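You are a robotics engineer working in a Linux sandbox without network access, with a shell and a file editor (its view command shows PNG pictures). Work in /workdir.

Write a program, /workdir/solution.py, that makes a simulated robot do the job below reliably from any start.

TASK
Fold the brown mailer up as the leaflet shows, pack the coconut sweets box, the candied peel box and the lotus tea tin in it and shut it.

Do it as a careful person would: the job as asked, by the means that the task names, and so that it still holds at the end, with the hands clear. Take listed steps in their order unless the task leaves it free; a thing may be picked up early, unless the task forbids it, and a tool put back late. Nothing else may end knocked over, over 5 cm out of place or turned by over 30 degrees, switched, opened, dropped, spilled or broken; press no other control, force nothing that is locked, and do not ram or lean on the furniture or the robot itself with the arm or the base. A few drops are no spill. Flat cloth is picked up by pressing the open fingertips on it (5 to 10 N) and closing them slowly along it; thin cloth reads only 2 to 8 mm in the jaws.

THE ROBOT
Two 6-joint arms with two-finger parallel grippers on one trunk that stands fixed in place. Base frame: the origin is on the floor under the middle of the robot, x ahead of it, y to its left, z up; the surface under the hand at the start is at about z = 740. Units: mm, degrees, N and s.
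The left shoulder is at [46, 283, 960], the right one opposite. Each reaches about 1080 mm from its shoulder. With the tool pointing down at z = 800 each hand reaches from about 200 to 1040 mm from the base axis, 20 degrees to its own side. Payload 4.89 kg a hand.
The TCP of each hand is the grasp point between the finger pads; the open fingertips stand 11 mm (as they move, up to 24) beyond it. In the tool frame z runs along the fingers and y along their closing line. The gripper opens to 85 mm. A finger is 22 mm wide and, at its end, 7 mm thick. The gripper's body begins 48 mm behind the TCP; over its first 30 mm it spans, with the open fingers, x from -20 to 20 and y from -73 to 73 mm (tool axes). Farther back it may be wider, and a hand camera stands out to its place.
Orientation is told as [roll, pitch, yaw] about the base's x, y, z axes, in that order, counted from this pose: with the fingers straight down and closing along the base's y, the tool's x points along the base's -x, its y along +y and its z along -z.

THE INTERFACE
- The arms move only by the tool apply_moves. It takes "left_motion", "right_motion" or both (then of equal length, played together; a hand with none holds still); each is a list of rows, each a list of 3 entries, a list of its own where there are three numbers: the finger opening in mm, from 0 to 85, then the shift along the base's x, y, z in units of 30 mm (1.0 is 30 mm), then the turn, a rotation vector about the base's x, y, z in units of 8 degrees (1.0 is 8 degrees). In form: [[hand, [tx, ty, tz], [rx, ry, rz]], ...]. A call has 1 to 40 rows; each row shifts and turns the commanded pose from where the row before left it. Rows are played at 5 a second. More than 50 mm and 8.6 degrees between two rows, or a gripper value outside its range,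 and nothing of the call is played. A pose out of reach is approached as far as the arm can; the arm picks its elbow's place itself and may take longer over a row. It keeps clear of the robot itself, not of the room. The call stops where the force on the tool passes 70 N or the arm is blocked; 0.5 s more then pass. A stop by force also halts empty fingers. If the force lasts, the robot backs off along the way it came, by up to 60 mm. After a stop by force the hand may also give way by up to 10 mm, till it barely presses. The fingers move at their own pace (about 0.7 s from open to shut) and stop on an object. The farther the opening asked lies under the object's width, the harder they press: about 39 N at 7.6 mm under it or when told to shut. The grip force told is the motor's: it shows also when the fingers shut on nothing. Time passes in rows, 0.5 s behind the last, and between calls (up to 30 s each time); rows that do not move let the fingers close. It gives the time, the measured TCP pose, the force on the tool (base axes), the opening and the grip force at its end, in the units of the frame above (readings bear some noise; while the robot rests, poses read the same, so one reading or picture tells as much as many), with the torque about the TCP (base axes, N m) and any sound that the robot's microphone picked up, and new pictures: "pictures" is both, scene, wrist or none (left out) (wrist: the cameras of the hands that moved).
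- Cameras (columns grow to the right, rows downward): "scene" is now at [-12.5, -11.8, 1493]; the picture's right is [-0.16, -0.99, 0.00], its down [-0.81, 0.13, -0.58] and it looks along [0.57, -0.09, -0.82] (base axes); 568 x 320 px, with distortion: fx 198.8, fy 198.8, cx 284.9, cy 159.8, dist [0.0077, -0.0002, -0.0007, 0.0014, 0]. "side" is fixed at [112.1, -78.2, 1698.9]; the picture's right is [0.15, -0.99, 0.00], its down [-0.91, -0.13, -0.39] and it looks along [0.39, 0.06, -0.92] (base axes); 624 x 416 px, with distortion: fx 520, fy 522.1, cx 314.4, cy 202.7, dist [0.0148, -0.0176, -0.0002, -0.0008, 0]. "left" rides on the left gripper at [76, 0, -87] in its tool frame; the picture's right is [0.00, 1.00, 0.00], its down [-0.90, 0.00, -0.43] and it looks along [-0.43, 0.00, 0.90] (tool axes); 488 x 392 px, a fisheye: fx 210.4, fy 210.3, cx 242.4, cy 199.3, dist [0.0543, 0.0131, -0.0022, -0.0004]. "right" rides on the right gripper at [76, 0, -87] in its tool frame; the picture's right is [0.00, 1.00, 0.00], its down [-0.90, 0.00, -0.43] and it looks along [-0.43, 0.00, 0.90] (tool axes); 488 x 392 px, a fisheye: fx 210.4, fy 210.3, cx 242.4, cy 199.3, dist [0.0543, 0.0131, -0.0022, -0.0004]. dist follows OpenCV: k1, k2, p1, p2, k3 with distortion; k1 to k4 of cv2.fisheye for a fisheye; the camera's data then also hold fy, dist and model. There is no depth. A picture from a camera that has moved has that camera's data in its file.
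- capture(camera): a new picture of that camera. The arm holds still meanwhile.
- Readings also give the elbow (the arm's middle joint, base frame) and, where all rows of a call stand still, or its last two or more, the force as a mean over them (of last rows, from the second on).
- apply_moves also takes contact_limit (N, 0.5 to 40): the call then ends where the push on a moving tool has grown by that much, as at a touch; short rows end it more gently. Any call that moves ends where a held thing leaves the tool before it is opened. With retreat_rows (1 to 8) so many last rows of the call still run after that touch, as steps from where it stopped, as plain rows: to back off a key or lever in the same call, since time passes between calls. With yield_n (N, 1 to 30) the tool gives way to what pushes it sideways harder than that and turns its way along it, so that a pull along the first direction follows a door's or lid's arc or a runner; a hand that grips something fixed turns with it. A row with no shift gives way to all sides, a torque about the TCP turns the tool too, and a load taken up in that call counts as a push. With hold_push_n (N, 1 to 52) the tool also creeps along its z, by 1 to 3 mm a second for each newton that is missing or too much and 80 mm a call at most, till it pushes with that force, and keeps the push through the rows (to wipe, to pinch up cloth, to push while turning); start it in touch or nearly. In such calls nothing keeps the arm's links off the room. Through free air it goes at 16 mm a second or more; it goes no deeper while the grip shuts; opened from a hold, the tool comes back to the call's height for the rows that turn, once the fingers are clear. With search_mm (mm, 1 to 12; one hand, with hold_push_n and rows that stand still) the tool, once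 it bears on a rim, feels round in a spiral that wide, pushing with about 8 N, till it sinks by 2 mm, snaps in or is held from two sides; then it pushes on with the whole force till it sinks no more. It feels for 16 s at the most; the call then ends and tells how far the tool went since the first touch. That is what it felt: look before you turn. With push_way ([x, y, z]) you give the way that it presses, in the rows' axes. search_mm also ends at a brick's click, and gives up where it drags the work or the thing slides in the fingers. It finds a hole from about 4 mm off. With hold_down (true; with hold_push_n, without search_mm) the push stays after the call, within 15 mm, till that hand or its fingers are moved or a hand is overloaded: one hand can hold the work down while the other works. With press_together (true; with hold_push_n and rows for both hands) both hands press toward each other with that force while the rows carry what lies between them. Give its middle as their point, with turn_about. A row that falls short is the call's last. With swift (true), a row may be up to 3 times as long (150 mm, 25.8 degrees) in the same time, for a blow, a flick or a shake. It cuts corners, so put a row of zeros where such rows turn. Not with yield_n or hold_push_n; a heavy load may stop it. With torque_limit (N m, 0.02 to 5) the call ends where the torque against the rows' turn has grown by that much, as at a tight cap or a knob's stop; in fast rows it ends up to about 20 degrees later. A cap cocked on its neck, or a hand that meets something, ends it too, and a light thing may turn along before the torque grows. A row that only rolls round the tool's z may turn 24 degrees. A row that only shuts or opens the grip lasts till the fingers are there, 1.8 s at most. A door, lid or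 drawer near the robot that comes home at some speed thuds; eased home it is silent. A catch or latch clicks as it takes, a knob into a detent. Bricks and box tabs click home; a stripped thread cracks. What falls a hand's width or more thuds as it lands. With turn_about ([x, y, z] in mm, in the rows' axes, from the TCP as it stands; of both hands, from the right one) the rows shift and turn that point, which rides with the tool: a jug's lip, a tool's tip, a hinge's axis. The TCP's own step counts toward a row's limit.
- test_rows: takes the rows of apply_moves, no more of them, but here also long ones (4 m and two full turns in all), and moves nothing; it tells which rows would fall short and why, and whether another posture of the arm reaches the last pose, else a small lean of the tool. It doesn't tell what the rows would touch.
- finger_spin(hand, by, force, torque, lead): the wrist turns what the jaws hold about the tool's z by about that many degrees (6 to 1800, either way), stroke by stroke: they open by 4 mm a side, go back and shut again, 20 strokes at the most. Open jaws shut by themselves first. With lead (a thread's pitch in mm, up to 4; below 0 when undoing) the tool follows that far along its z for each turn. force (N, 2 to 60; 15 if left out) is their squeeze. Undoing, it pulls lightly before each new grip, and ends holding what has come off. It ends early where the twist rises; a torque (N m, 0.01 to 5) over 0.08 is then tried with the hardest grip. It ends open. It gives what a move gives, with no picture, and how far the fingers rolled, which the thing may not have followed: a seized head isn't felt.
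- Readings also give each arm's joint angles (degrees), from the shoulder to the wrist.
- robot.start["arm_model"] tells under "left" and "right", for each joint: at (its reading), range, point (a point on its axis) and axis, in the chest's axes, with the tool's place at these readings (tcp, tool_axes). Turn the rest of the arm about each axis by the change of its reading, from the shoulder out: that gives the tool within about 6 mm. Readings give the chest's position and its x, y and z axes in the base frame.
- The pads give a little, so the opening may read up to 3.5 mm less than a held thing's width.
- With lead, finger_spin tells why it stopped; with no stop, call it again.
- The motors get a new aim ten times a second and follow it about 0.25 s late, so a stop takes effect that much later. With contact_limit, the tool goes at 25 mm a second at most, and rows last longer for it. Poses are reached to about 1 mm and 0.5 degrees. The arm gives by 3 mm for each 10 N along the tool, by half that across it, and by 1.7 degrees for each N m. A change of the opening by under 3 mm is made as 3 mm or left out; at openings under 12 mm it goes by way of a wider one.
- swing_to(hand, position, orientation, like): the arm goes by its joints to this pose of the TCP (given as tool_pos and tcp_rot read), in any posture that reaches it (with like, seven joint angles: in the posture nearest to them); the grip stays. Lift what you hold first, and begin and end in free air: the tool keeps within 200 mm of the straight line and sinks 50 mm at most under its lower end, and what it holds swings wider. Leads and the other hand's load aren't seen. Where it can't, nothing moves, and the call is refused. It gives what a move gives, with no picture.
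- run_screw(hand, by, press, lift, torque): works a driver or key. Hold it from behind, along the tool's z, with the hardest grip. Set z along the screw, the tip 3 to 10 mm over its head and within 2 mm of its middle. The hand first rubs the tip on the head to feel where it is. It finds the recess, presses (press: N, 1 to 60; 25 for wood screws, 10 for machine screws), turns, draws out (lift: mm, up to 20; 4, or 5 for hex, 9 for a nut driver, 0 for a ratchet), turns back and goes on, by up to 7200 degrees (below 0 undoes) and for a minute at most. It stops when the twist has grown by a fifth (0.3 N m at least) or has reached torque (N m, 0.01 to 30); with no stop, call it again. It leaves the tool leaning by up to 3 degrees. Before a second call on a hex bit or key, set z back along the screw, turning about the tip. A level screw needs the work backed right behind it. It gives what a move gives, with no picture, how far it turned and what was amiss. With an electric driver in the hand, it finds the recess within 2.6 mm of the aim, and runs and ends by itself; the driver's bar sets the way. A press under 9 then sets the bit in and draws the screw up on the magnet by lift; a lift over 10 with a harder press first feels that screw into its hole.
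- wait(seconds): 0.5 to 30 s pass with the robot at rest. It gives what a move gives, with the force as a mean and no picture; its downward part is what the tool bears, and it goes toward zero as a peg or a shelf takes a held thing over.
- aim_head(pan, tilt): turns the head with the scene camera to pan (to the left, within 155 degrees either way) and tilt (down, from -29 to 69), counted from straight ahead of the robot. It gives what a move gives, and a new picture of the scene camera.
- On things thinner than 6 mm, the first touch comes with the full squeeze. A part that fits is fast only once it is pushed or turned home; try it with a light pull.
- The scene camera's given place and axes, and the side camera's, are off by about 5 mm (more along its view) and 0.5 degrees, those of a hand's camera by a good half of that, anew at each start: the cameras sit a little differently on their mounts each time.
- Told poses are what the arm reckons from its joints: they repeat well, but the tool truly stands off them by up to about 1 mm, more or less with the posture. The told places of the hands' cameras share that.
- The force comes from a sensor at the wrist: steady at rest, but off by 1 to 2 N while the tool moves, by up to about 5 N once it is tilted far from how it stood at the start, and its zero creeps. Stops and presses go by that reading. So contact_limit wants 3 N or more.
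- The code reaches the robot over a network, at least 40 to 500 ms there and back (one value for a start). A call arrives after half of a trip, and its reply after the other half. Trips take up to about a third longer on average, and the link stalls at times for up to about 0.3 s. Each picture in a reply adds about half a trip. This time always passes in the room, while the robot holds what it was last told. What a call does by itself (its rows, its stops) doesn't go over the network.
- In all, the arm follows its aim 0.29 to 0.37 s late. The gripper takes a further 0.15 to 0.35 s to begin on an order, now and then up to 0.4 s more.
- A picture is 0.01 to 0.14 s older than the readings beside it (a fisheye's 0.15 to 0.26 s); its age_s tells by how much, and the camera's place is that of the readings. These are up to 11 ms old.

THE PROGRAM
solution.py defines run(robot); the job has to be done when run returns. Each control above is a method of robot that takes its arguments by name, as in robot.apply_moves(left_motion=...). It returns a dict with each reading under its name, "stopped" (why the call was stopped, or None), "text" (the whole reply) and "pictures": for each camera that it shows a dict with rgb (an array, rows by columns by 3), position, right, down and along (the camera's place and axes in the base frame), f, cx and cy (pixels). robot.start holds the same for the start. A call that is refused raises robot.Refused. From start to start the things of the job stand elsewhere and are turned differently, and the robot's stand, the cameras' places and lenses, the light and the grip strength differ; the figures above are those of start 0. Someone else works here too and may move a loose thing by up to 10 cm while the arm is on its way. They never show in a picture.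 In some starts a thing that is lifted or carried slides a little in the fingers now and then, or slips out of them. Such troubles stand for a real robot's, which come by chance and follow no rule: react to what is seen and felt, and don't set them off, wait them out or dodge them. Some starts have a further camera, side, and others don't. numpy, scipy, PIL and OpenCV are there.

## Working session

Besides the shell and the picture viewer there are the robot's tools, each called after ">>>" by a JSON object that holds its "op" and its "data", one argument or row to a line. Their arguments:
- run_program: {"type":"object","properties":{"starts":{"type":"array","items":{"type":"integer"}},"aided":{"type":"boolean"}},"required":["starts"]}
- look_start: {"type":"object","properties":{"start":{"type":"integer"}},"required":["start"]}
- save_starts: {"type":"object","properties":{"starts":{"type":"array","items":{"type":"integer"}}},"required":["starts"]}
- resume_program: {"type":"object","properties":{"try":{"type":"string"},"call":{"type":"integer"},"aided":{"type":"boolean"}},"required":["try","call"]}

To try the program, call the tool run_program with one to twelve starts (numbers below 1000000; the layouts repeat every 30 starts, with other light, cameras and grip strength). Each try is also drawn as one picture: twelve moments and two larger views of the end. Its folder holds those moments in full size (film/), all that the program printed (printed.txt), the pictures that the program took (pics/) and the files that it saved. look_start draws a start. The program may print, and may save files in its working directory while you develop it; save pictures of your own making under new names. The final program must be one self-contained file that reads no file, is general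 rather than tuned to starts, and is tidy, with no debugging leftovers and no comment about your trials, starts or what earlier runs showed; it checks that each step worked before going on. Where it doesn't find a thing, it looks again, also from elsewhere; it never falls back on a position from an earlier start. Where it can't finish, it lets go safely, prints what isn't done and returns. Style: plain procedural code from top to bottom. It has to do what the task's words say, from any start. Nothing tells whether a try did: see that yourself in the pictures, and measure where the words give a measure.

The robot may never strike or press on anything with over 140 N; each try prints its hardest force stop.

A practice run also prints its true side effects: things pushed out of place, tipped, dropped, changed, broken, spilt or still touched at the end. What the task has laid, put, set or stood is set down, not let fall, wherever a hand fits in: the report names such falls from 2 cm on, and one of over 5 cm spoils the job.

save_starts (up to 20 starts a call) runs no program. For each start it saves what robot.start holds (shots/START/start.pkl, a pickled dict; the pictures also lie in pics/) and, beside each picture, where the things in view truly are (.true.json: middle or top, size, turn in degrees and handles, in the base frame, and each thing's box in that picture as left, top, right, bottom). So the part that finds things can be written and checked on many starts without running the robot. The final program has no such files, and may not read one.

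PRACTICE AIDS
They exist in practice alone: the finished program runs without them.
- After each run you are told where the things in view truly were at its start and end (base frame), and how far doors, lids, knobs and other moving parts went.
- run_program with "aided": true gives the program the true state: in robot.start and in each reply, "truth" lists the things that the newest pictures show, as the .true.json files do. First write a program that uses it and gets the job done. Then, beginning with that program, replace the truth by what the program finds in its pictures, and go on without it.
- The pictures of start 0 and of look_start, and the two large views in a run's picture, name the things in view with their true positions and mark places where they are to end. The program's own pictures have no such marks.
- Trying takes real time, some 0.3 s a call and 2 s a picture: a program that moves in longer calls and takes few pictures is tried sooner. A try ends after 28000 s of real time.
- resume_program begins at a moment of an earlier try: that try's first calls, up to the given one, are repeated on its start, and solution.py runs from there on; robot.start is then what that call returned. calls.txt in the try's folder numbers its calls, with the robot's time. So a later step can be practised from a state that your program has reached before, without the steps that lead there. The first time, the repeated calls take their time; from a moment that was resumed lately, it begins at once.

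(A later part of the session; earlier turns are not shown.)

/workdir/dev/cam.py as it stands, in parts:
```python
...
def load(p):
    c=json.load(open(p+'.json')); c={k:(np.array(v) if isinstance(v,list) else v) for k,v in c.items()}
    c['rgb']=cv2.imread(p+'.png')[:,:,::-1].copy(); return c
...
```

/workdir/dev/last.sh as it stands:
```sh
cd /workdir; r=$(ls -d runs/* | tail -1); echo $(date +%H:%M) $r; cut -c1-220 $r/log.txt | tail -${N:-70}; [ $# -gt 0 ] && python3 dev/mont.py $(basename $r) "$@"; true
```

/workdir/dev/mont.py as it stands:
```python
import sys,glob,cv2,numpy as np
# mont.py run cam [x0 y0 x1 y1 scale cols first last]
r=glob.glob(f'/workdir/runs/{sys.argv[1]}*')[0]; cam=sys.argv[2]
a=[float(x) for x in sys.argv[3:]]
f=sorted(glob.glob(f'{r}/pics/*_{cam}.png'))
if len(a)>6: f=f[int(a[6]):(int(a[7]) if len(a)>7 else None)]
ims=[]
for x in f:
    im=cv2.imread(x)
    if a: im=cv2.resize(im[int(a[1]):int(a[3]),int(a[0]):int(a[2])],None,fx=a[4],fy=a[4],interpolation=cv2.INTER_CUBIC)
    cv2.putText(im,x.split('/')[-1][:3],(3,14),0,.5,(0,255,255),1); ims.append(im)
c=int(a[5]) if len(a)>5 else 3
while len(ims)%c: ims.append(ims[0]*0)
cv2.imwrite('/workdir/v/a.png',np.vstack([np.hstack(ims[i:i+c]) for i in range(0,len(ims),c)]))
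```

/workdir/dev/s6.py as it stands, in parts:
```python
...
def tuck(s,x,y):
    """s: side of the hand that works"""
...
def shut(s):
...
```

```bash
cd /workdir && sh dev/last.sh
```

```text
14:13 runs/047_start0
[side 9.7] t=360 lF[0,-1,0] rF[0,0,1] TF=0 L=0 BW=90 LLW=96 RLW=93 M[-1,0,2] a0 tilt0
[pinch 2.8] t=366 lF[0,-1,1] rF[0,0,2] TF=1 L=-0 BW=90 LLW=96 RLW=93 M[-1,0,1] a0 tilt0
[pitched] t=370 lF[-1,2,1] rF[3,1,3] TF=82 L=-4 BW=88 LLW=96 RLW=93 M[0,0,2] a0 tilt0
[back14] t=372 lF[-2,1,1] rF[3,1,3] TF=87 L=-9 BW=86 LLW=96 RLW=93 M[1,0,2] a0 tilt0
[back20] t=373 lF[-2,2,1] rF[3,0,3] TF=93 L=-13 BW=85 LLW=96 RLW=93 M[1,0,2] a0 tilt0
[back25] t=374 lF[-2,1,2] rF[4,0,2] TF=98 L=-17 BW=84 LLW=96 RLW=93 M[1,0,1] a0 tilt0
[let] t=386 lF[1,0,0] rF[0,0,3] TF=56 L=-3 BW=90 LLW=96 RLW=93 M[-1,0,1] a0 tilt0
[off] t=388 lF[0,0,0] rF[0,0,0] TF=56 L=-3 BW=90 LLW=96 RLW=93 M[-1,0,1] a0 tilt0
STOP stopped in row 8 (right hand): the force on the tool changed
[rim [ 0.61249387 -0.68406205 57.57490449]] t=394 lF[-3,-1,2] rF[-2,-1,10] TF=56 L=-3 BW=90 FW=90 LLW=96 RLW=93 M[-1,0,1] a0 tilt0
[t65] t=396 lF[-2,-1,4] rF[-3,-1,10] TF=66 L=-2 BW=90 FW=90 LLW=96 RLW=93 M[-1,0,1] a0 tilt0
[t75] t=397 lF[-3,0,4] rF[-2,0,10] TF=75 L=-2 BW=90 FW=90 LLW=96 RLW=93 M[-1,0,1] a0 tilt0
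[t85] t=398 lF[-3,-1,6] rF[-2,0,10] TF=82 L=-2 BW=90 FW=90 LLW=96 RLW=93 M[-1,0,1] a0 tilt0
[t95] t=399 lF[-3,-1,6] rF[-2,0,10] TF=92 L=-1 BW=90 FW=90 LLW=96 RLW=93 M[-1,0,1] a0 tilt0
[t105] t=400 lF[-4,-1,6] rF[-2,0,10] TF=101 L=-2 BW=90 FW=90 LLW=96 RLW=93 M[-1,0,1] a0 tilt0
[t118] t=402 lF[-4,0,7] rF[-2,0,10] TF=114 L=-2 BW=90 FW=90 LLW=96 RLW=93 M[-1,0,1] a0 tilt0
[straddle] t=402 lF[-3,-2,6] rF[-2,-1,10] TF=114 L=-1 BW=90 FW=90 LLW=96 RLW=93 M[-1,0,1] a0 tilt0
[q20] t=404 lF[0,0,4] rF[-2,-1,10] TF=116 L=14 BW=92 FW=90 LLW=96 RLW=93 M[-1,0,1] a0 tilt0
[q40] t=406 lF[2,-3,3] rF[-2,0,10] TF=116 L=34 BW=92 FW=90 LLW=96 RLW=93 M[-1,0,2] a0 tilt0
[q48] t=408 lF[1,0,4] rF[-2,0,10] TF=117 L=42 BW=92 FW=90 LLW=96 RLW=93 M[-1,0,1] a0 tilt0
[q54] t=409 lF[2,-1,3] rF[-2,0,10] TF=116 L=48 FW=90 LLW=96 RLW=93 M[-1,0,1] a0 tilt0
[rel] t=410 lF[7,2,7] rF[-4,-1,10] TF=109 L=44 FW=90 LLW=96 RLW=93 M[-2,0,1] a0 tilt0
[rel] t=412 lF[8,2,7] rF[-5,-1,10] TF=108 L=44 FW=90 LLW=96 RLW=93 M[-2,0,1] a1 tilt0
[c64] t=413 lF[4,2,12] rF[-5,-1,10] TF=113 L=49 FW=90 LLW=96 RLW=93 M[-2,0,1] a1 tilt0
[c70] t=414 lF[1,2,8] rF[-4,-1,10] TF=118 L=61 FW=90 LLW=96 RLW=93 M[-2,0,1] a1 tilt0
[c74] t=415 lF[2,2,9] rF[-5,-2,10] TF=118 L=65 FW=90 LLW=96 RLW=93 M[-2,0,1] a1 tilt0
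[in] t=419 lF[0,0,5] rF[-1,0,0] TF=104 L=68 BW=91 FW=90 LLW=96 RLW=93 M[1,0,1] a6 tilt0
[c80] t=421 lF[0,0,5] rF[-1,0,0] TF=101 L=75 BW=91 FW=90 LLW=96 RLW=93 M[1,0,1] a6 tilt0
[c86] t=422 lF[0,-1,4] rF[-1,0,0] TF=97 L=81 BW=91 FW=90 LLW=96 RLW=93 M[1,0,1] a6 tilt0
[c90] t=423 lF[0,0,6] rF[-1,0,0] TF=93 L=86 BW=91 FW=89 LLW=96 RLW=93 M[1,0,1] a6 tilt0
[c94] t=424 lF[0,0,4] rF[-2,0,0] TF=88 L=91 BW=91 FW=89 LLW=96 RLW=93 M[1,0,1] a6 tilt0
[home] t=426 lF[2,0,11] rF[-1,0,0] TF=88 L=92 BW=91 FW=89 LLW=96 RLW=93 M[1,0,1] a6 tilt0
[held] t=436 lF[2,0,11] rF[-1,0,0] TF=88 L=92 BW=91 FW=89 LLW=95 RLW=93 M[0,0,1] a6 tilt0
[off] t=440 lF[0,0,0] rF[-1,0,0] TF=88 L=92 BW=91 FW=89 LLW=95 M[0,0,1] a6 tilt0
[end] t=461 lF[0,0,1] rF[-1,0,0] BW=91 FW=89 L=92 LIW=99 LLW=95 LOW=90 LWT=80 RIW=97 ROW=90 RWT=82 TF=88 M[0,0,1] a6 tilt0
```

View /workdir/runs/047_start0/film.png

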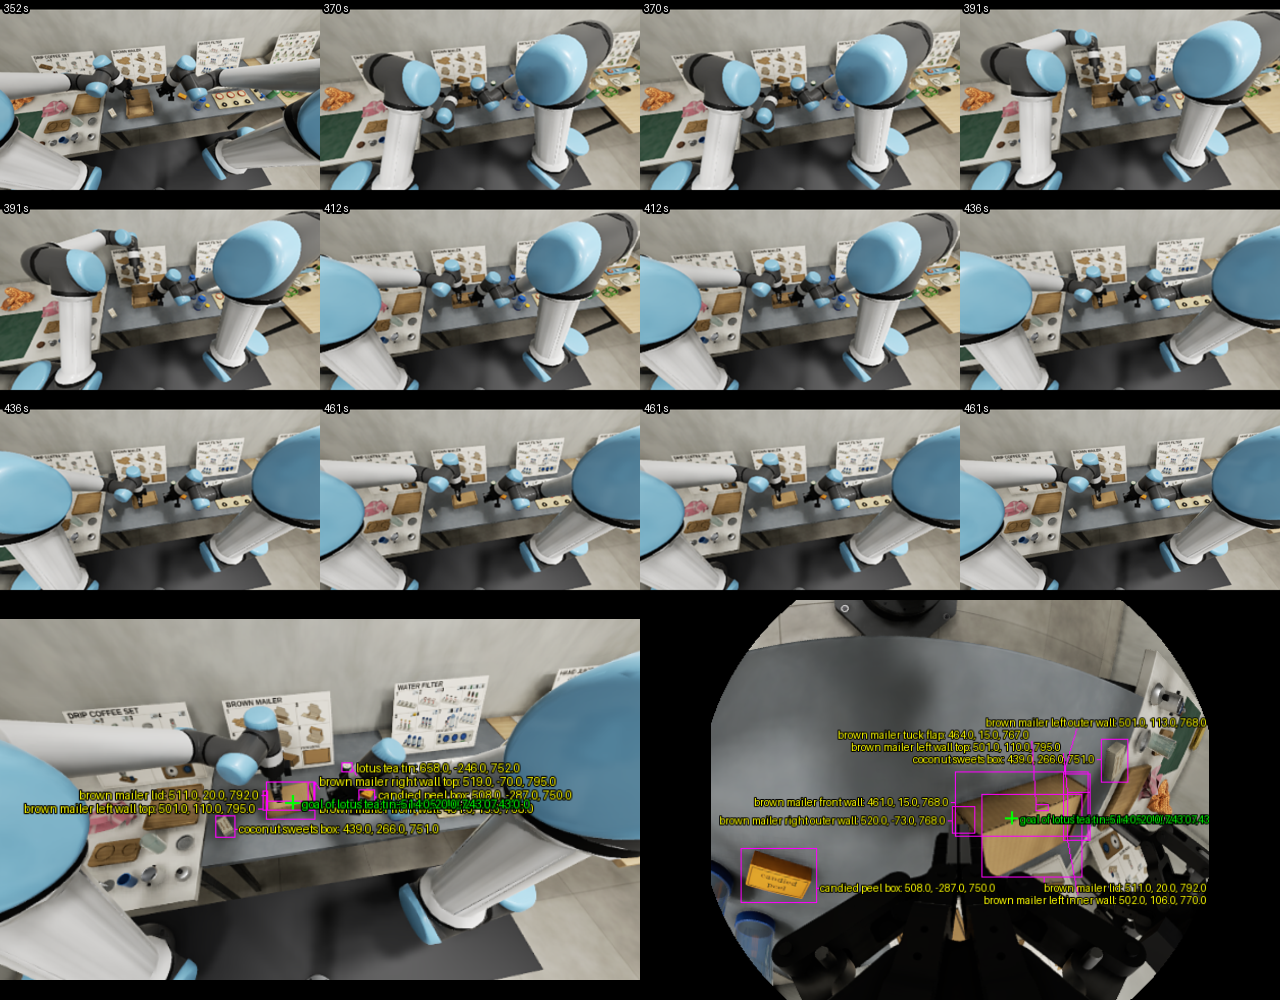

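```bash
cd /workdir
cp dev/s6.py dev/s6_047.py; ls shots/0 shots/0/pics; cat dev/cam.py; cat dev/model.py; python3 - <<'E'
import json,glob
print(json.load(open(glob.glob('/workdir/shots/0/pics/*scene.true.json')[0]))[:3] if isinstance(json.load(open(glob.glob('/workdir/shots/0/pics/*scene.true.json')[0])),list) else json.load(open(glob.glob('/workdir/shots/0/pics/*scene.true.json')[0])).keys())
E
```

```text
shots/0:
pics
start.pkl

shots/0/pics:
000_left.json
000_left.png
000_left.true.json
000_right.json
000_right.png
000_right.true.json
000_scene.json
000_scene.png
000_scene.true.json
000_side.json
000_side.png
000_side.true.json
import numpy as np, cv2, json
def load(p):
    c=json.load(open(p+'.json')); c={k:(np.array(v) if isinstance(v,list) else v) for k,v in c.items()}
    c['rgb']=cv2.imread(p+'.png')[:,:,::-1].copy(); return c
def project(c,P):
    d=np.asarray(P,float)-c['position']
    x,y,z=d@c['right'],d@c['down'],d@c['along']
    k=c['dist']
    if c['model']=='fisheye':
        r=np.hypot(x,y)+1e-9; t=np.arctan2(r,z)
        s=t*(1+k[0]*t**2+k[1]*t**4+k[2]*t**6+k[3]*t**8)/r
        a,b=x*s,y*s
    else:
        x,y=x/z,y/z; r2=x*x+y*y; s=1+k[0]*r2+k[1]*r2**2+k[4]*r2**3
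        a=x*s+2*k[2]*x*y+k[3]*(r2+2*x*x); b=y*s+k[2]*(r2+2*y*y)+2*k[3]*x*y
    return np.stack([c['f']*a+c['cx'],c['fy']*b+c['cy']],-1)
def rect(c,o,U,V,ur,vr,res):
    u=np.arange(ur[1],ur[0],-res); v=np.arange(vr[1],vr[0],-res)
    P=o+u[:,None,None]*U+v[None,:,None]*V
    q=project(c,P).astype(np.float32)
    return cv2.remap(c['rgb'],q[...,0],q[...,1],cv2.INTER_CUBIC)
import numpy as np, pickle, cv2
from scipy.spatial.transform import Rotation as Rot
from scipy.spatial import ConvexHull, cKDTree
R0=np.diag([-1.,1,-1])
def rot(ax,a): return Rot.from_euler(ax,a,degrees=True).as_matrix()
AM=pickle.load(open('/workdir/shots/0/start.pkl','rb'))['arm_model']
J=[0,1,3,4,5,6]
def fk(h,q):
    m=AM[h]; R=np.eye(3); t=np.zeros(3); P=[];A=[]
    for j in J:
        p=np.array(m['point'][j]); a=np.array(m['axis'][j]); a=a/np.linalg.norm(a)
        P.append(R@p+t+[0,0,960]); A.append(R@a)
        Q=Rot.from_rotvec(a*np.radians(q[j]-m['at'][j])).as_matrix()
        t=R@(p-Q@p)+t; R=R@Q
    return R@np.array(m['tcp'])+t+[0,0,960], R@np.array(m['tool_axes']).T, np.array(P), np.array(A)
def ik(h,p,R,q):
    q=np.array(q,float)
    for i in range(60):
        x,Q,P,A=fk(h,q)
        e=np.r_[(p-x)/300,Rot.from_matrix(R@Q.T).as_rotvec()]
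        if np.linalg.norm(e)<2e-4: break
        Jm=np.vstack([np.cross(A,x-P).T/300,A.T])
        d=np.linalg.solve(Jm.T@Jm+1e-4*np.eye(6),Jm.T@e); d*=min(1,0.2/np.abs(d).max())
        q[J]+=np.degrees(d)
    return q,np.linalg.norm(e)
def capsules(h,q):
    x,R,P,A=fk(h,q); s=1 if h=='left' else -1
    n=-A[1]*s   # towards the inside
    return {'base':(P[0]-[0,0,160],P[0]+[0,0,20],62),'upper':(P[1],P[2]+n*131,58),'elbow':(P[2],P[2]+n*131,60),'fore':(P[2],P[3],44),
      'w1':(P[3]-n*15,P[4],44),'w2':(P[4]-(P[5]+R[:,2]*-100-P[4])*0.15,P[5]-R[:,2]*100,44),'w3':(x-R[:,2]*255,x-R[:,2]*135,41)}
def segdist(a,b,c,d):
    t=np.linspace(0,1,25)[:,None]; X=a+(b-a)*t
    return ptseg(X,c,d).min()
def ptseg(X,c,d):
    e=d-c; s=np.clip((X-c)@e/(e@e+1e-9),0,1); return np.linalg.norm(X-c-s[:,None]*e,axis=1)
def tipoff(g): return 11+np.sqrt(57.5**2-(37-(85.4-g)/2)**2)-44
def surf(V,d=3.0):
    V=np.array(V,float); H=ConvexHull(V); out=[]
    for s in H.simplices:
        a,b,c=V[s]; n=int(max(np.linalg.norm(b-a),np.linalg.norm(c-a),np.linalg.norm(c-b))/d)+1
        i,j=np.meshgrid(np.arange(n+1),np.arange(n+1)); k=i+j<=n
        out.append(a+np.outer(i[k]/n,b-a)+np.outer(j[k]/n,c-a))
    X=np.vstack(out); _,k=np.unique(np.round(X/(d*.7)),axis=0,return_index=True)
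    return np.vstack([X[k],V])
_C={}
def hand(g):
    g=round(g)
    if g in _C: return _C[g]
    t=tipoff(g); y=g/2; out={}
    def bx(X,Y,Z): return [(x,y,z) for x in X for y in Y for z in Z]
    def link(a,b,w,r=6): return [(x,p[0]+r*np.cos(k),p[1]+r*np.sin(k)) for x in(-w,w) for p in(a,b) for k in np.arange(6)*np.pi/3]
    a=0.8*(85.4-g)/85.4; de=(30.6+31.5*np.cos(a)+3.8*np.sin(a),-83.5+31.5*np.sin(a)-3.8*np.cos(a)); de=(de[0]+4,de[1]-4)
    parts={'pad':bx((-11,11),(y,y+7.5),(t-37.5,t)),
      'fol':bx((-7,7),(y+7,y+13),(t-7,))+bx((-14,14),(y+2,y+31),(t-46,t-57)),
      'link':link((y+25.4,t-51),de,16),'spring':link((13.2,-77.5),(y+7.4,t-46.5),19,5)}
    for k,V in parts.items():
        X=surf(V,2.0 if k=='pad' else 3); out[k+'+']=X; out[k+'-']=X*[1,-1,1]
    cyl=[(38*np.cos(k),38*np.sin(k),z) for z in(-95,-160) for k in np.arange(12)*np.pi/6]
    out['body']=surf(bx((-15,15),(-18,18),(-50,))+bx((-20,20),(-43,43),(-85,))+cyl,5)
    out['cam']=surf([(x,y,z) for y in(-19,19) for x,z in((62,-94),(81,-85),(100,-113),(80,-122))]+bx((38,),(-5,5),(-120,-130)),5)
    out['box']=surf(bx((-32,-56),(-22,22),(-85,-120)),5)
    out['wrist']=surf([(41*np.cos(k),41*np.sin(k),z) for z in(-160,-290) for k in np.arange(12)*np.pi/6],8)
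    _C[g]=out; return out
# panels: name: (parent, hinge point, axis, outline in flat coordinates)
def panels():
    P={'B':(None,None,None,[(-49,-93),(49,-93),(49,93),(-49,93)]),
     'FW':('B',(-49,0),(0,1,0),[(-49,-89.5),(-49,89.5),(-102.3,89.5),(-102.3,-89.5)]),
     'BW':('B',(49,0),(0,-1,0),[(49,-89.5),(101,-89.5),(101,89.5),(49,89.5)]),
     'L':('BW',(101,0),(0,-1,0),[(101,-82),(196.5,-82),(196.5,82),(101,82)]),
     'TF':('L',(196.5,0),(0,-1,0),[(196.5,-77),(226,-77),(239,-71),(244,-57),(244,57),(239,71),(226,77),(196.5,77)])}
    for n,s in(('L',1),('R',-1)):
        m=lambda pts:[(u,v*s) for u,v in pts]; ax=(s,0,0)
        P[n+'FE']=('FW',(0,89.5*s),ax,m([(-52,89.5),(-52,134.5),(-85,134.5),(-99.5,110),(-100.5,89.5)]))
        P[n+'BE']=('BW',(0,89.5*s),ax,m([(52,89.5),(52,134.5),(84,134.5),(99,110),(100,89.5)]))
        P[n+'LW']=('L',(0,82*s),ax,m([(104,82),(109,99),(122,112),(145,126),(176,126),(190,82)]))
        P[n+'OW']=('B',(0,93*s),ax,m([(-50.5,93),(50.5,93),(50.5,146.5),(-50.5,146.5)]))
        P[n+'WT']=(n+'OW',(0,146.5*s),ax,m([(-47,146.5),(47,146.5),(47,153.5),(-47,153.5)]))
        P[n+'IW']=(n+'WT',(0,153.5*s),ax,m([(-46.5,153.5),(46.5,153.5),(44.5,205),(-44.5,205)]))
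    return P
PAN=panels()
def pose_panels(ang):
    T={}
    for n,(par,hp,ax,o) in PAN.items():
        if par is None: T[n]=(np.eye(3),np.zeros(3)); continue
        R,t=T[par]; p=np.array([hp[0],hp[1],1.4]); Q=Rot.from_rotvec(np.array(ax,float)*np.radians(ang.get(n,0))).as_matrix()
        T[n]=(R@Q,R@(p-Q@p)+t)
    return T
def pdist(X,n,T):
    R,t=T[n]; Y=(X-t)@R; o=np.array(PAN[n][3],float)
    d=np.full(len(X),1e9); cr=[]
    for a,b in zip(o,np.roll(o,-1,0)):
        d=np.minimum(d,ptseg(Y[:,:2],a,b)); cr.append((b[0]-a[0])*(Y[:,1]-a[1])-(b[1]-a[1])*(Y[:,0]-a[0]))
    cr=np.array(cr); d[(cr>=0).all(0)|(cr<=0).all(0)]=0
    return np.hypot(d,Y[:,2]-1.4)-1.4
def world(pose): p,R,g=pose[:3]; return {k:X@R.T+p for k,X in hand(g).items()}
def check(tag,ang,lim=6,**poses):
    T=pose_panels(ang); out=[]; Wd={h:world(p) for h,p in poses.items()}
    for h,parts in Wd.items():
        for k,X in parts.items():
            if not k.startswith('pad') and X[:,2].min()<(28 if k in('cam','box','body','wrist') else 3): out.append(f"{h[0]}.{k}/table={X[:,2].min():.0f}")
            for n in PAN:
                d=pdist(X,n,T).min()
                if d<lim and not (k[:3]=='fol' and d>2 and pdist(parts['pad'+k[3]],n,T).min()<1.5): out.append(f"{h[0]}.{k}/{n}={d:.0f}")
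    if len(Wd)==2:
        a=np.vstack(list(Wd['left'].values())); b=np.vstack(list(Wd['right'].values()))
        d=cKDTree(a).query(b)[0].min()
        if d<40: out.append(f"hands={d:.0f}")
    print(tag,' '.join(out))
def draw(ang,poses,scale=1.0,views=((0,0),(90,0),(0,90))):
    T=pose_panels(ang); ims=[]
    for az,el in views:
        V=rot('y',-el)@rot('z',-az); im=np.full((int(400*scale),int(560*scale),3),255,np.uint8)
        f=lambda X:np.c_[280-(X@V.T)[:,1],(330 if el<60 else 260)-(X@V.T)[:,2]]*scale
        for h,c in(('left',(200,120,60)),('right',(60,160,60))):
            if h in poses:
                for X in world(poses[h]).values():
                    cv2.polylines(im,[cv2.convexHull(f(X).astype(np.int32))],True,c,1,cv2.LINE_AA)
        for n in PAN:
            R,t=T[n]; X=np.c_[np.array(PAN[n][3],float),np.full(len(PAN[n][3]),1.4)]@R.T+t
            cv2.polylines(im,[f(X).astype(np.int32)],True,(0,0,220),1,cv2.LINE_AA)
        ims.append(im)
    return np.hstack(ims)
def ori(lu=0,lv=0,yaw=0): return rot('y',lu)@rot('x',-lv)@rot('z',yaw)@R0
def at(p,R,g=0,loc=(0,0,0)): return (np.array(p,float)-R@(np.array(loc,float)+[0,0,tipoff(g)]),R,g)
def arms(tag,o,q0=None,**poses):
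    """poses in a frame at o=(x,y) on the table, not turned"""
    C={};Q={};out=[]
    for h,(p,R,g) in poses.items():
        q=np.array(AM[h]['at']) if q0 is None else q0[h]
        x,Rr,_,_=fk(h,q); P=p+[o[0],o[1],740]; rv=Rot.from_matrix(R@Rr.T).as_rotvec()
        for s in np.linspace(0,1,7)[1:]:
            q,e=ik(h,x+(P-x)*s,Rot.from_rotvec(rv*s).as_matrix()@Rr,q)
        Q[h]=q; C[h]=capsules(h,q); out.append(f"{h[0]}{np.round(q[J]).astype(int).tolist()}"+(' FAIL' if e>1e-3 else ''))
        for k in('fore','w1','w2'):
            z=min(C[h][k][0][2],C[h][k][1][2])-C[h][k][2]-740
            if z<160: out.append(f"{k}z={z:.0f}")
        X=np.vstack(list(world((P,R,g)).values()))
        for k in('base','upper','fore'):
            d=ptseg(X,*C[h][k][:2]).min()-C[h][k][2]
            if d<25: out.append(f"hand/{k}={d:.0f}")
        for k in('w1','w2'):
            for m in('base','upper'):
                d=segdist(*C[h][k][:2],*C[h][m][:2])-C[h][k][2]-C[h][m][2]
                if d<25: out.append(f"{k}/{m}={d:.0f}")
        near=X[X[:,0]<175]
        if len(near) and near[:,2].min()<815: out.append(f"stand={near[:,2].min()-797:.0f}")
    if len(C)==2:
        d=min((segdist(a[0],a[1],b[0],b[1])-a[2]-b[2],k,m) for k,a in C['left'].items() for m,b in C['right'].items())
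        out.append(f"arms={d[0]:.0f}({d[1]},{d[2]})")
    print(tag,' '.join(out)); return Q
dict_keys(['time_s', 'things'])
```

```bash
cd /workdir && cat > dev/lay.py <<'E'
import json,glob,pickle,numpy as np
def things(n):
    T={}
    for f in glob.glob(f'/workdir/shots/{n}/pics/*.true.json'):
        for t in json.load(open(f))['things']:
            c=t.get('centre') or t.get('top')
            T[(t['name'],round(c[0]/10),round(c[1]/10))]=t
    return list(T.values())
if __name__=='__main__':
  for n in range(30):
    T=things(n); g=lambda k:[t for t in T if t['name']==k]
    H=g('filter housing'); m=g('brown mailer')[0]; lf=g('leaflet')
    e=min(h['centre'][0] for h in H)-91 if H else 0; yc=H[0]['centre'][1]+378 if H else 0
    f=lambda t:f"({t['centre'][0]-e:4.0f},{t['centre'][1]-yc:4.0f},{(t['yaw']+90)%180-90:4.0f})"
    st=pickle.load(open(f'/workdir/shots/{n}/start.pkl','rb'))
    print(f"{n:2} e{e:.0f} yc{yc:4.0f} nH{len(H)} M({m['centre'][0]-e:4.0f},{m['centre'][1]-yc:4.0f},{m['yaw']+90:3.0f}) co{f(g('coconut sweets box')[0])} ca{f(g('candied peel box')[0])} tin{f(g('lotus tea tin')[0])} lf{f(lf[0]) if lf else ''} {'side' if 'side' in st['pictures'] else ''}",sorted({t['name'] for t in T if not any(k in t['name'] for k in('mailer','box','tin','housing','leaflet','end piece'))}))
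E
python3 dev/lay.py; python3 - <<'E'
import cv2,numpy as np
ims=[cv2.imread(f'/workdir/shots/{n}/pics/000_scene.png') for n in (1,2,3,5,7,9)]
print([i.shape for i in ims])
cv2.imwrite('/workdir/v/a.png',np.vstack([np.hstack(ims[i:i+2]) for i in (0,2,4)]))
E
```

```text
 0 e300 yc   0 nH3 M( 141, -40,  3) co( 139, 266,  29) ca( 208,-287,  49) tin( 358,-246,  50) lf( 485,  15, -90) side []
 1 e400 yc 100 nH3 M( 137,  18,-22) co( 122, 272,  47) ca( 116,-264,  -2) tin( 169,-191,  30) lf side []
 2 e300 yc -50 nH3 M( 137, -18, 15) co( 189, 257,  -8) ca( 215,-297,  73) tin( 330,-241, -49) lf( 493, -11, -90) side []
 3 e300 yc -50 nH3 M( 136,  16,  3) co( 130, 282, -18) ca( 238,-223,  38) tin( 331,-293, -36) lf side []
 4 e300 yc  50 nH3 M( 126, -61, -3) co(  83, 224,  78) ca( 226,-256, -59) tin( 325,-231, -54) lf( 492,  -2, -89) side []
 5 e400 yc -50 nH3 M(  78, -66, -6) co( 217, 219, -73) ca( 278,-281,  -5) tin( 328,-206,   7) lf side []
 6 e350 yc   0 nH3 M( 131,  16, 11) co( 269, 238,  33) ca( 242,-221,  18) tin( 324,-158,  -1) lf side []
 7 e300 yc -50 nH3 M( 106, -66, 14) co( 165, 193,  11) ca( 265,-211,  59) tin( 345,-205,  54) lf( 500,  17, -89) side []
 8 e300 yc  50 nH3 M(  98,   5,  4) co( 197, 243, -47) ca( 269,-237,  16) tin( 180,-266,  86) lf side []
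 9 e300 yc   0 nH3 M( 117,  35, -2) co( 258, 243, -52) ca( 313,-135,  14) tin( 176,-255,  15) lf( 497, 571, -90) side ['bamboo tray']
10 e405 yc -50 nH2 M(  40,  69, 12) co( 172, 272,  18) ca(  14,-190, -35) tin( 110,-181, -66) lf( 385,  -3,  87) side ['bamboo tray']
11 e300 yc-100 nH3 M( 104,  26, 19) co( 233, 277,  11) ca( 247,-224, -30) tin( 306, -97,  89) lf( 498,  10, -90) side []
12 e400 yc -50 nH3 M( 137, -38, 24) co( 273, 250, -28) ca( 303,-256, -10) tin( 134,-273, -15) lf side []
13 e350 yc  50 nH3 M( 122,   6,-13) co( 184, 288, -61) ca( 161,-278, -24) tin( 256,-223,  42) lf( 486,  13, -86) side []
14 e300 yc-100 nH3 M(  85, -38,  4) co( 322, 151,  67) ca( 318,-166,  59) tin( 367,-245, -10) lf( 488,  12,  87) side []
15 e300 yc   0 nH3 M( 119,   3, 23) co( 157, 258, -75) ca( 318,-170,  28) tin( 181,-276, -78) lf( 497,   5, -89) side []
16 e400 yc-100 nH3 M( 125,  33,-19) co( 301, 220,  37) ca( 113,-294,  54) tin( 324,-274, -77) lf side []
17 e405 yc  50 nH2 M(  32,   1,-22) co( 210, 268,  44) ca(  -9,-251, -20) tin( 218,-228,  33) lf side ['bamboo tray', 'drip plate']
18 e400 yc   0 nH3 M( 140,  -3,  5) co( 155, 256,  23) ca( 284,-215,   1) tin( 379,-280, -52) lf side ['red sealing ring']
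19 e350 yc   0 nH3 M( 113,   5, 21) co( 142, 251, -52) ca( 109,-238, -34) tin( 219,-263, -30) lf side []
20 e400 yc 100 nH3 M( 132,  63, 22) co( 333, 273,  47) ca( 121,-259,  66) tin( 252,-198,  22) lf side []
21 e350 yc   0 nH3 M( 139,  15, 26) co( 315, 279,  32) ca( 126,-251, -66) tin( 363,-262,  51) lf side []
22 e350 yc  50 nH3 M( 122,  12,  0) co( 234, 213,  82) ca(  81,-279,  89) tin( 334,-205, -23) lf side []
23 e350 yc   0 nH3 M( 138,  -7, 14) co(  86, 235,  -6) ca( 137,-282,  60) tin( 337,-229,  28) lf( 490, -18, -89) side []
24 e455 yc -50 nH2 M(  42,  36, -6) co( 217, 216,  81) ca( 139,-286,  46) tin( 124,-193,  57) lf side []
25 e450 yc  50 nH2 M( 120,   4,-10) co( 168, 275, -37) ca(  82,-255,  -4) tin( 258,-239,  16) lf side ['drip plate']
26 e400 yc -50 nH3 M( 111, -12,-15) co( 246, 253,  71) ca( 349,-298, -12) tin( 224,-273,  53) lf side []
27 e350 yc   0 nH3 M( 150, -18,  6) co( 320, 196,  33) ca( 299,-286,  16) tin( 348,-179, -54) lf side []
28 e300 yc  50 nH3 M( 119,   6, -8) co( 305, 198, -65) ca( 300,-288, -50) tin( 193,-233, -46) lf( 498,  10, -90) side ['bamboo tray']
29 e400 yc -50 nH3 M( 121,  39,-15) co( 222, 297, -26) ca( 196,-213,  10) tin( 329,-176,  29) lf side []
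[(320, 568, 3), (320, 568, 3), (320, 568, 3), (320, 568, 3), (320, 568, 3), (320, 568, 3)]
```

View /workdir/v/a.png

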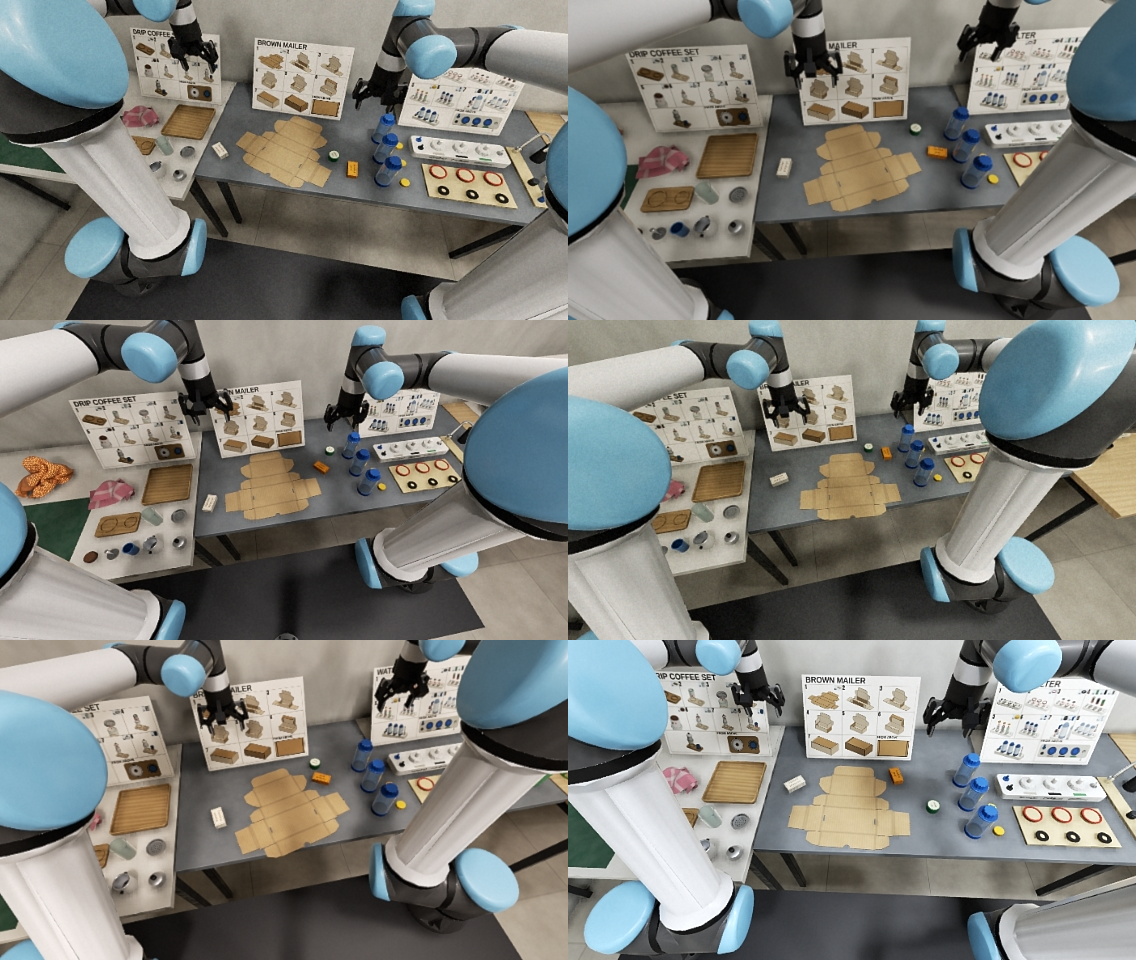

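```bash
cd /workdir && python3 - <<'E'
import cv2,numpy as np,sys
sys.path.insert(0,'dev'); from lay import things
ims=[cv2.imread(f'/workdir/shots/{n}/pics/000_{c}.png') for n,c in ((1,'left'),(1,'right'),(4,'right'),(11,'left'),(11,'right'),(25,'right'))]
cv2.imwrite('/workdir/v/a.png',np.vstack([np.hstack(ims[i:i+3]) for i in (0,3)]))
import pickle
print({t['centre'][2] for n in range(30) for t in things(n) if t['name']=='brown mailer'})
print({(t['name'],tuple(t['size'])) for n in range(30) for t in things(n) if 'size' in t and ('box' in t['name'] or 'tin' in t['name'] or t['name'] in('brown mailer','filter housing'))})
P=np.array([[*(s:=pickle.load(open(f'shots/{n}/start.pkl','rb')))['left_tool_pos'],*s['right_tool_pos']] for n in range(30)]); print(P.min(0),P.max(0))
E
```

```text
{741.0}
{('lotus tea tin', (44.0, 44.0, 24.0)), ('coconut sweets box', (70.0, 36.0, 22.0)), ('candied peel box', (66.0, 36.0, 20.0)), ('filter housing', (58.0, 58.0, 134.0)), ('brown mailer', (186.0, 98.0, 3.0))}
[ 525.1   11.9  972.2  477.1 -477.3  982.5] [ 709.9  411.3 1077.2  710.6  -96.3 1076.2]
```

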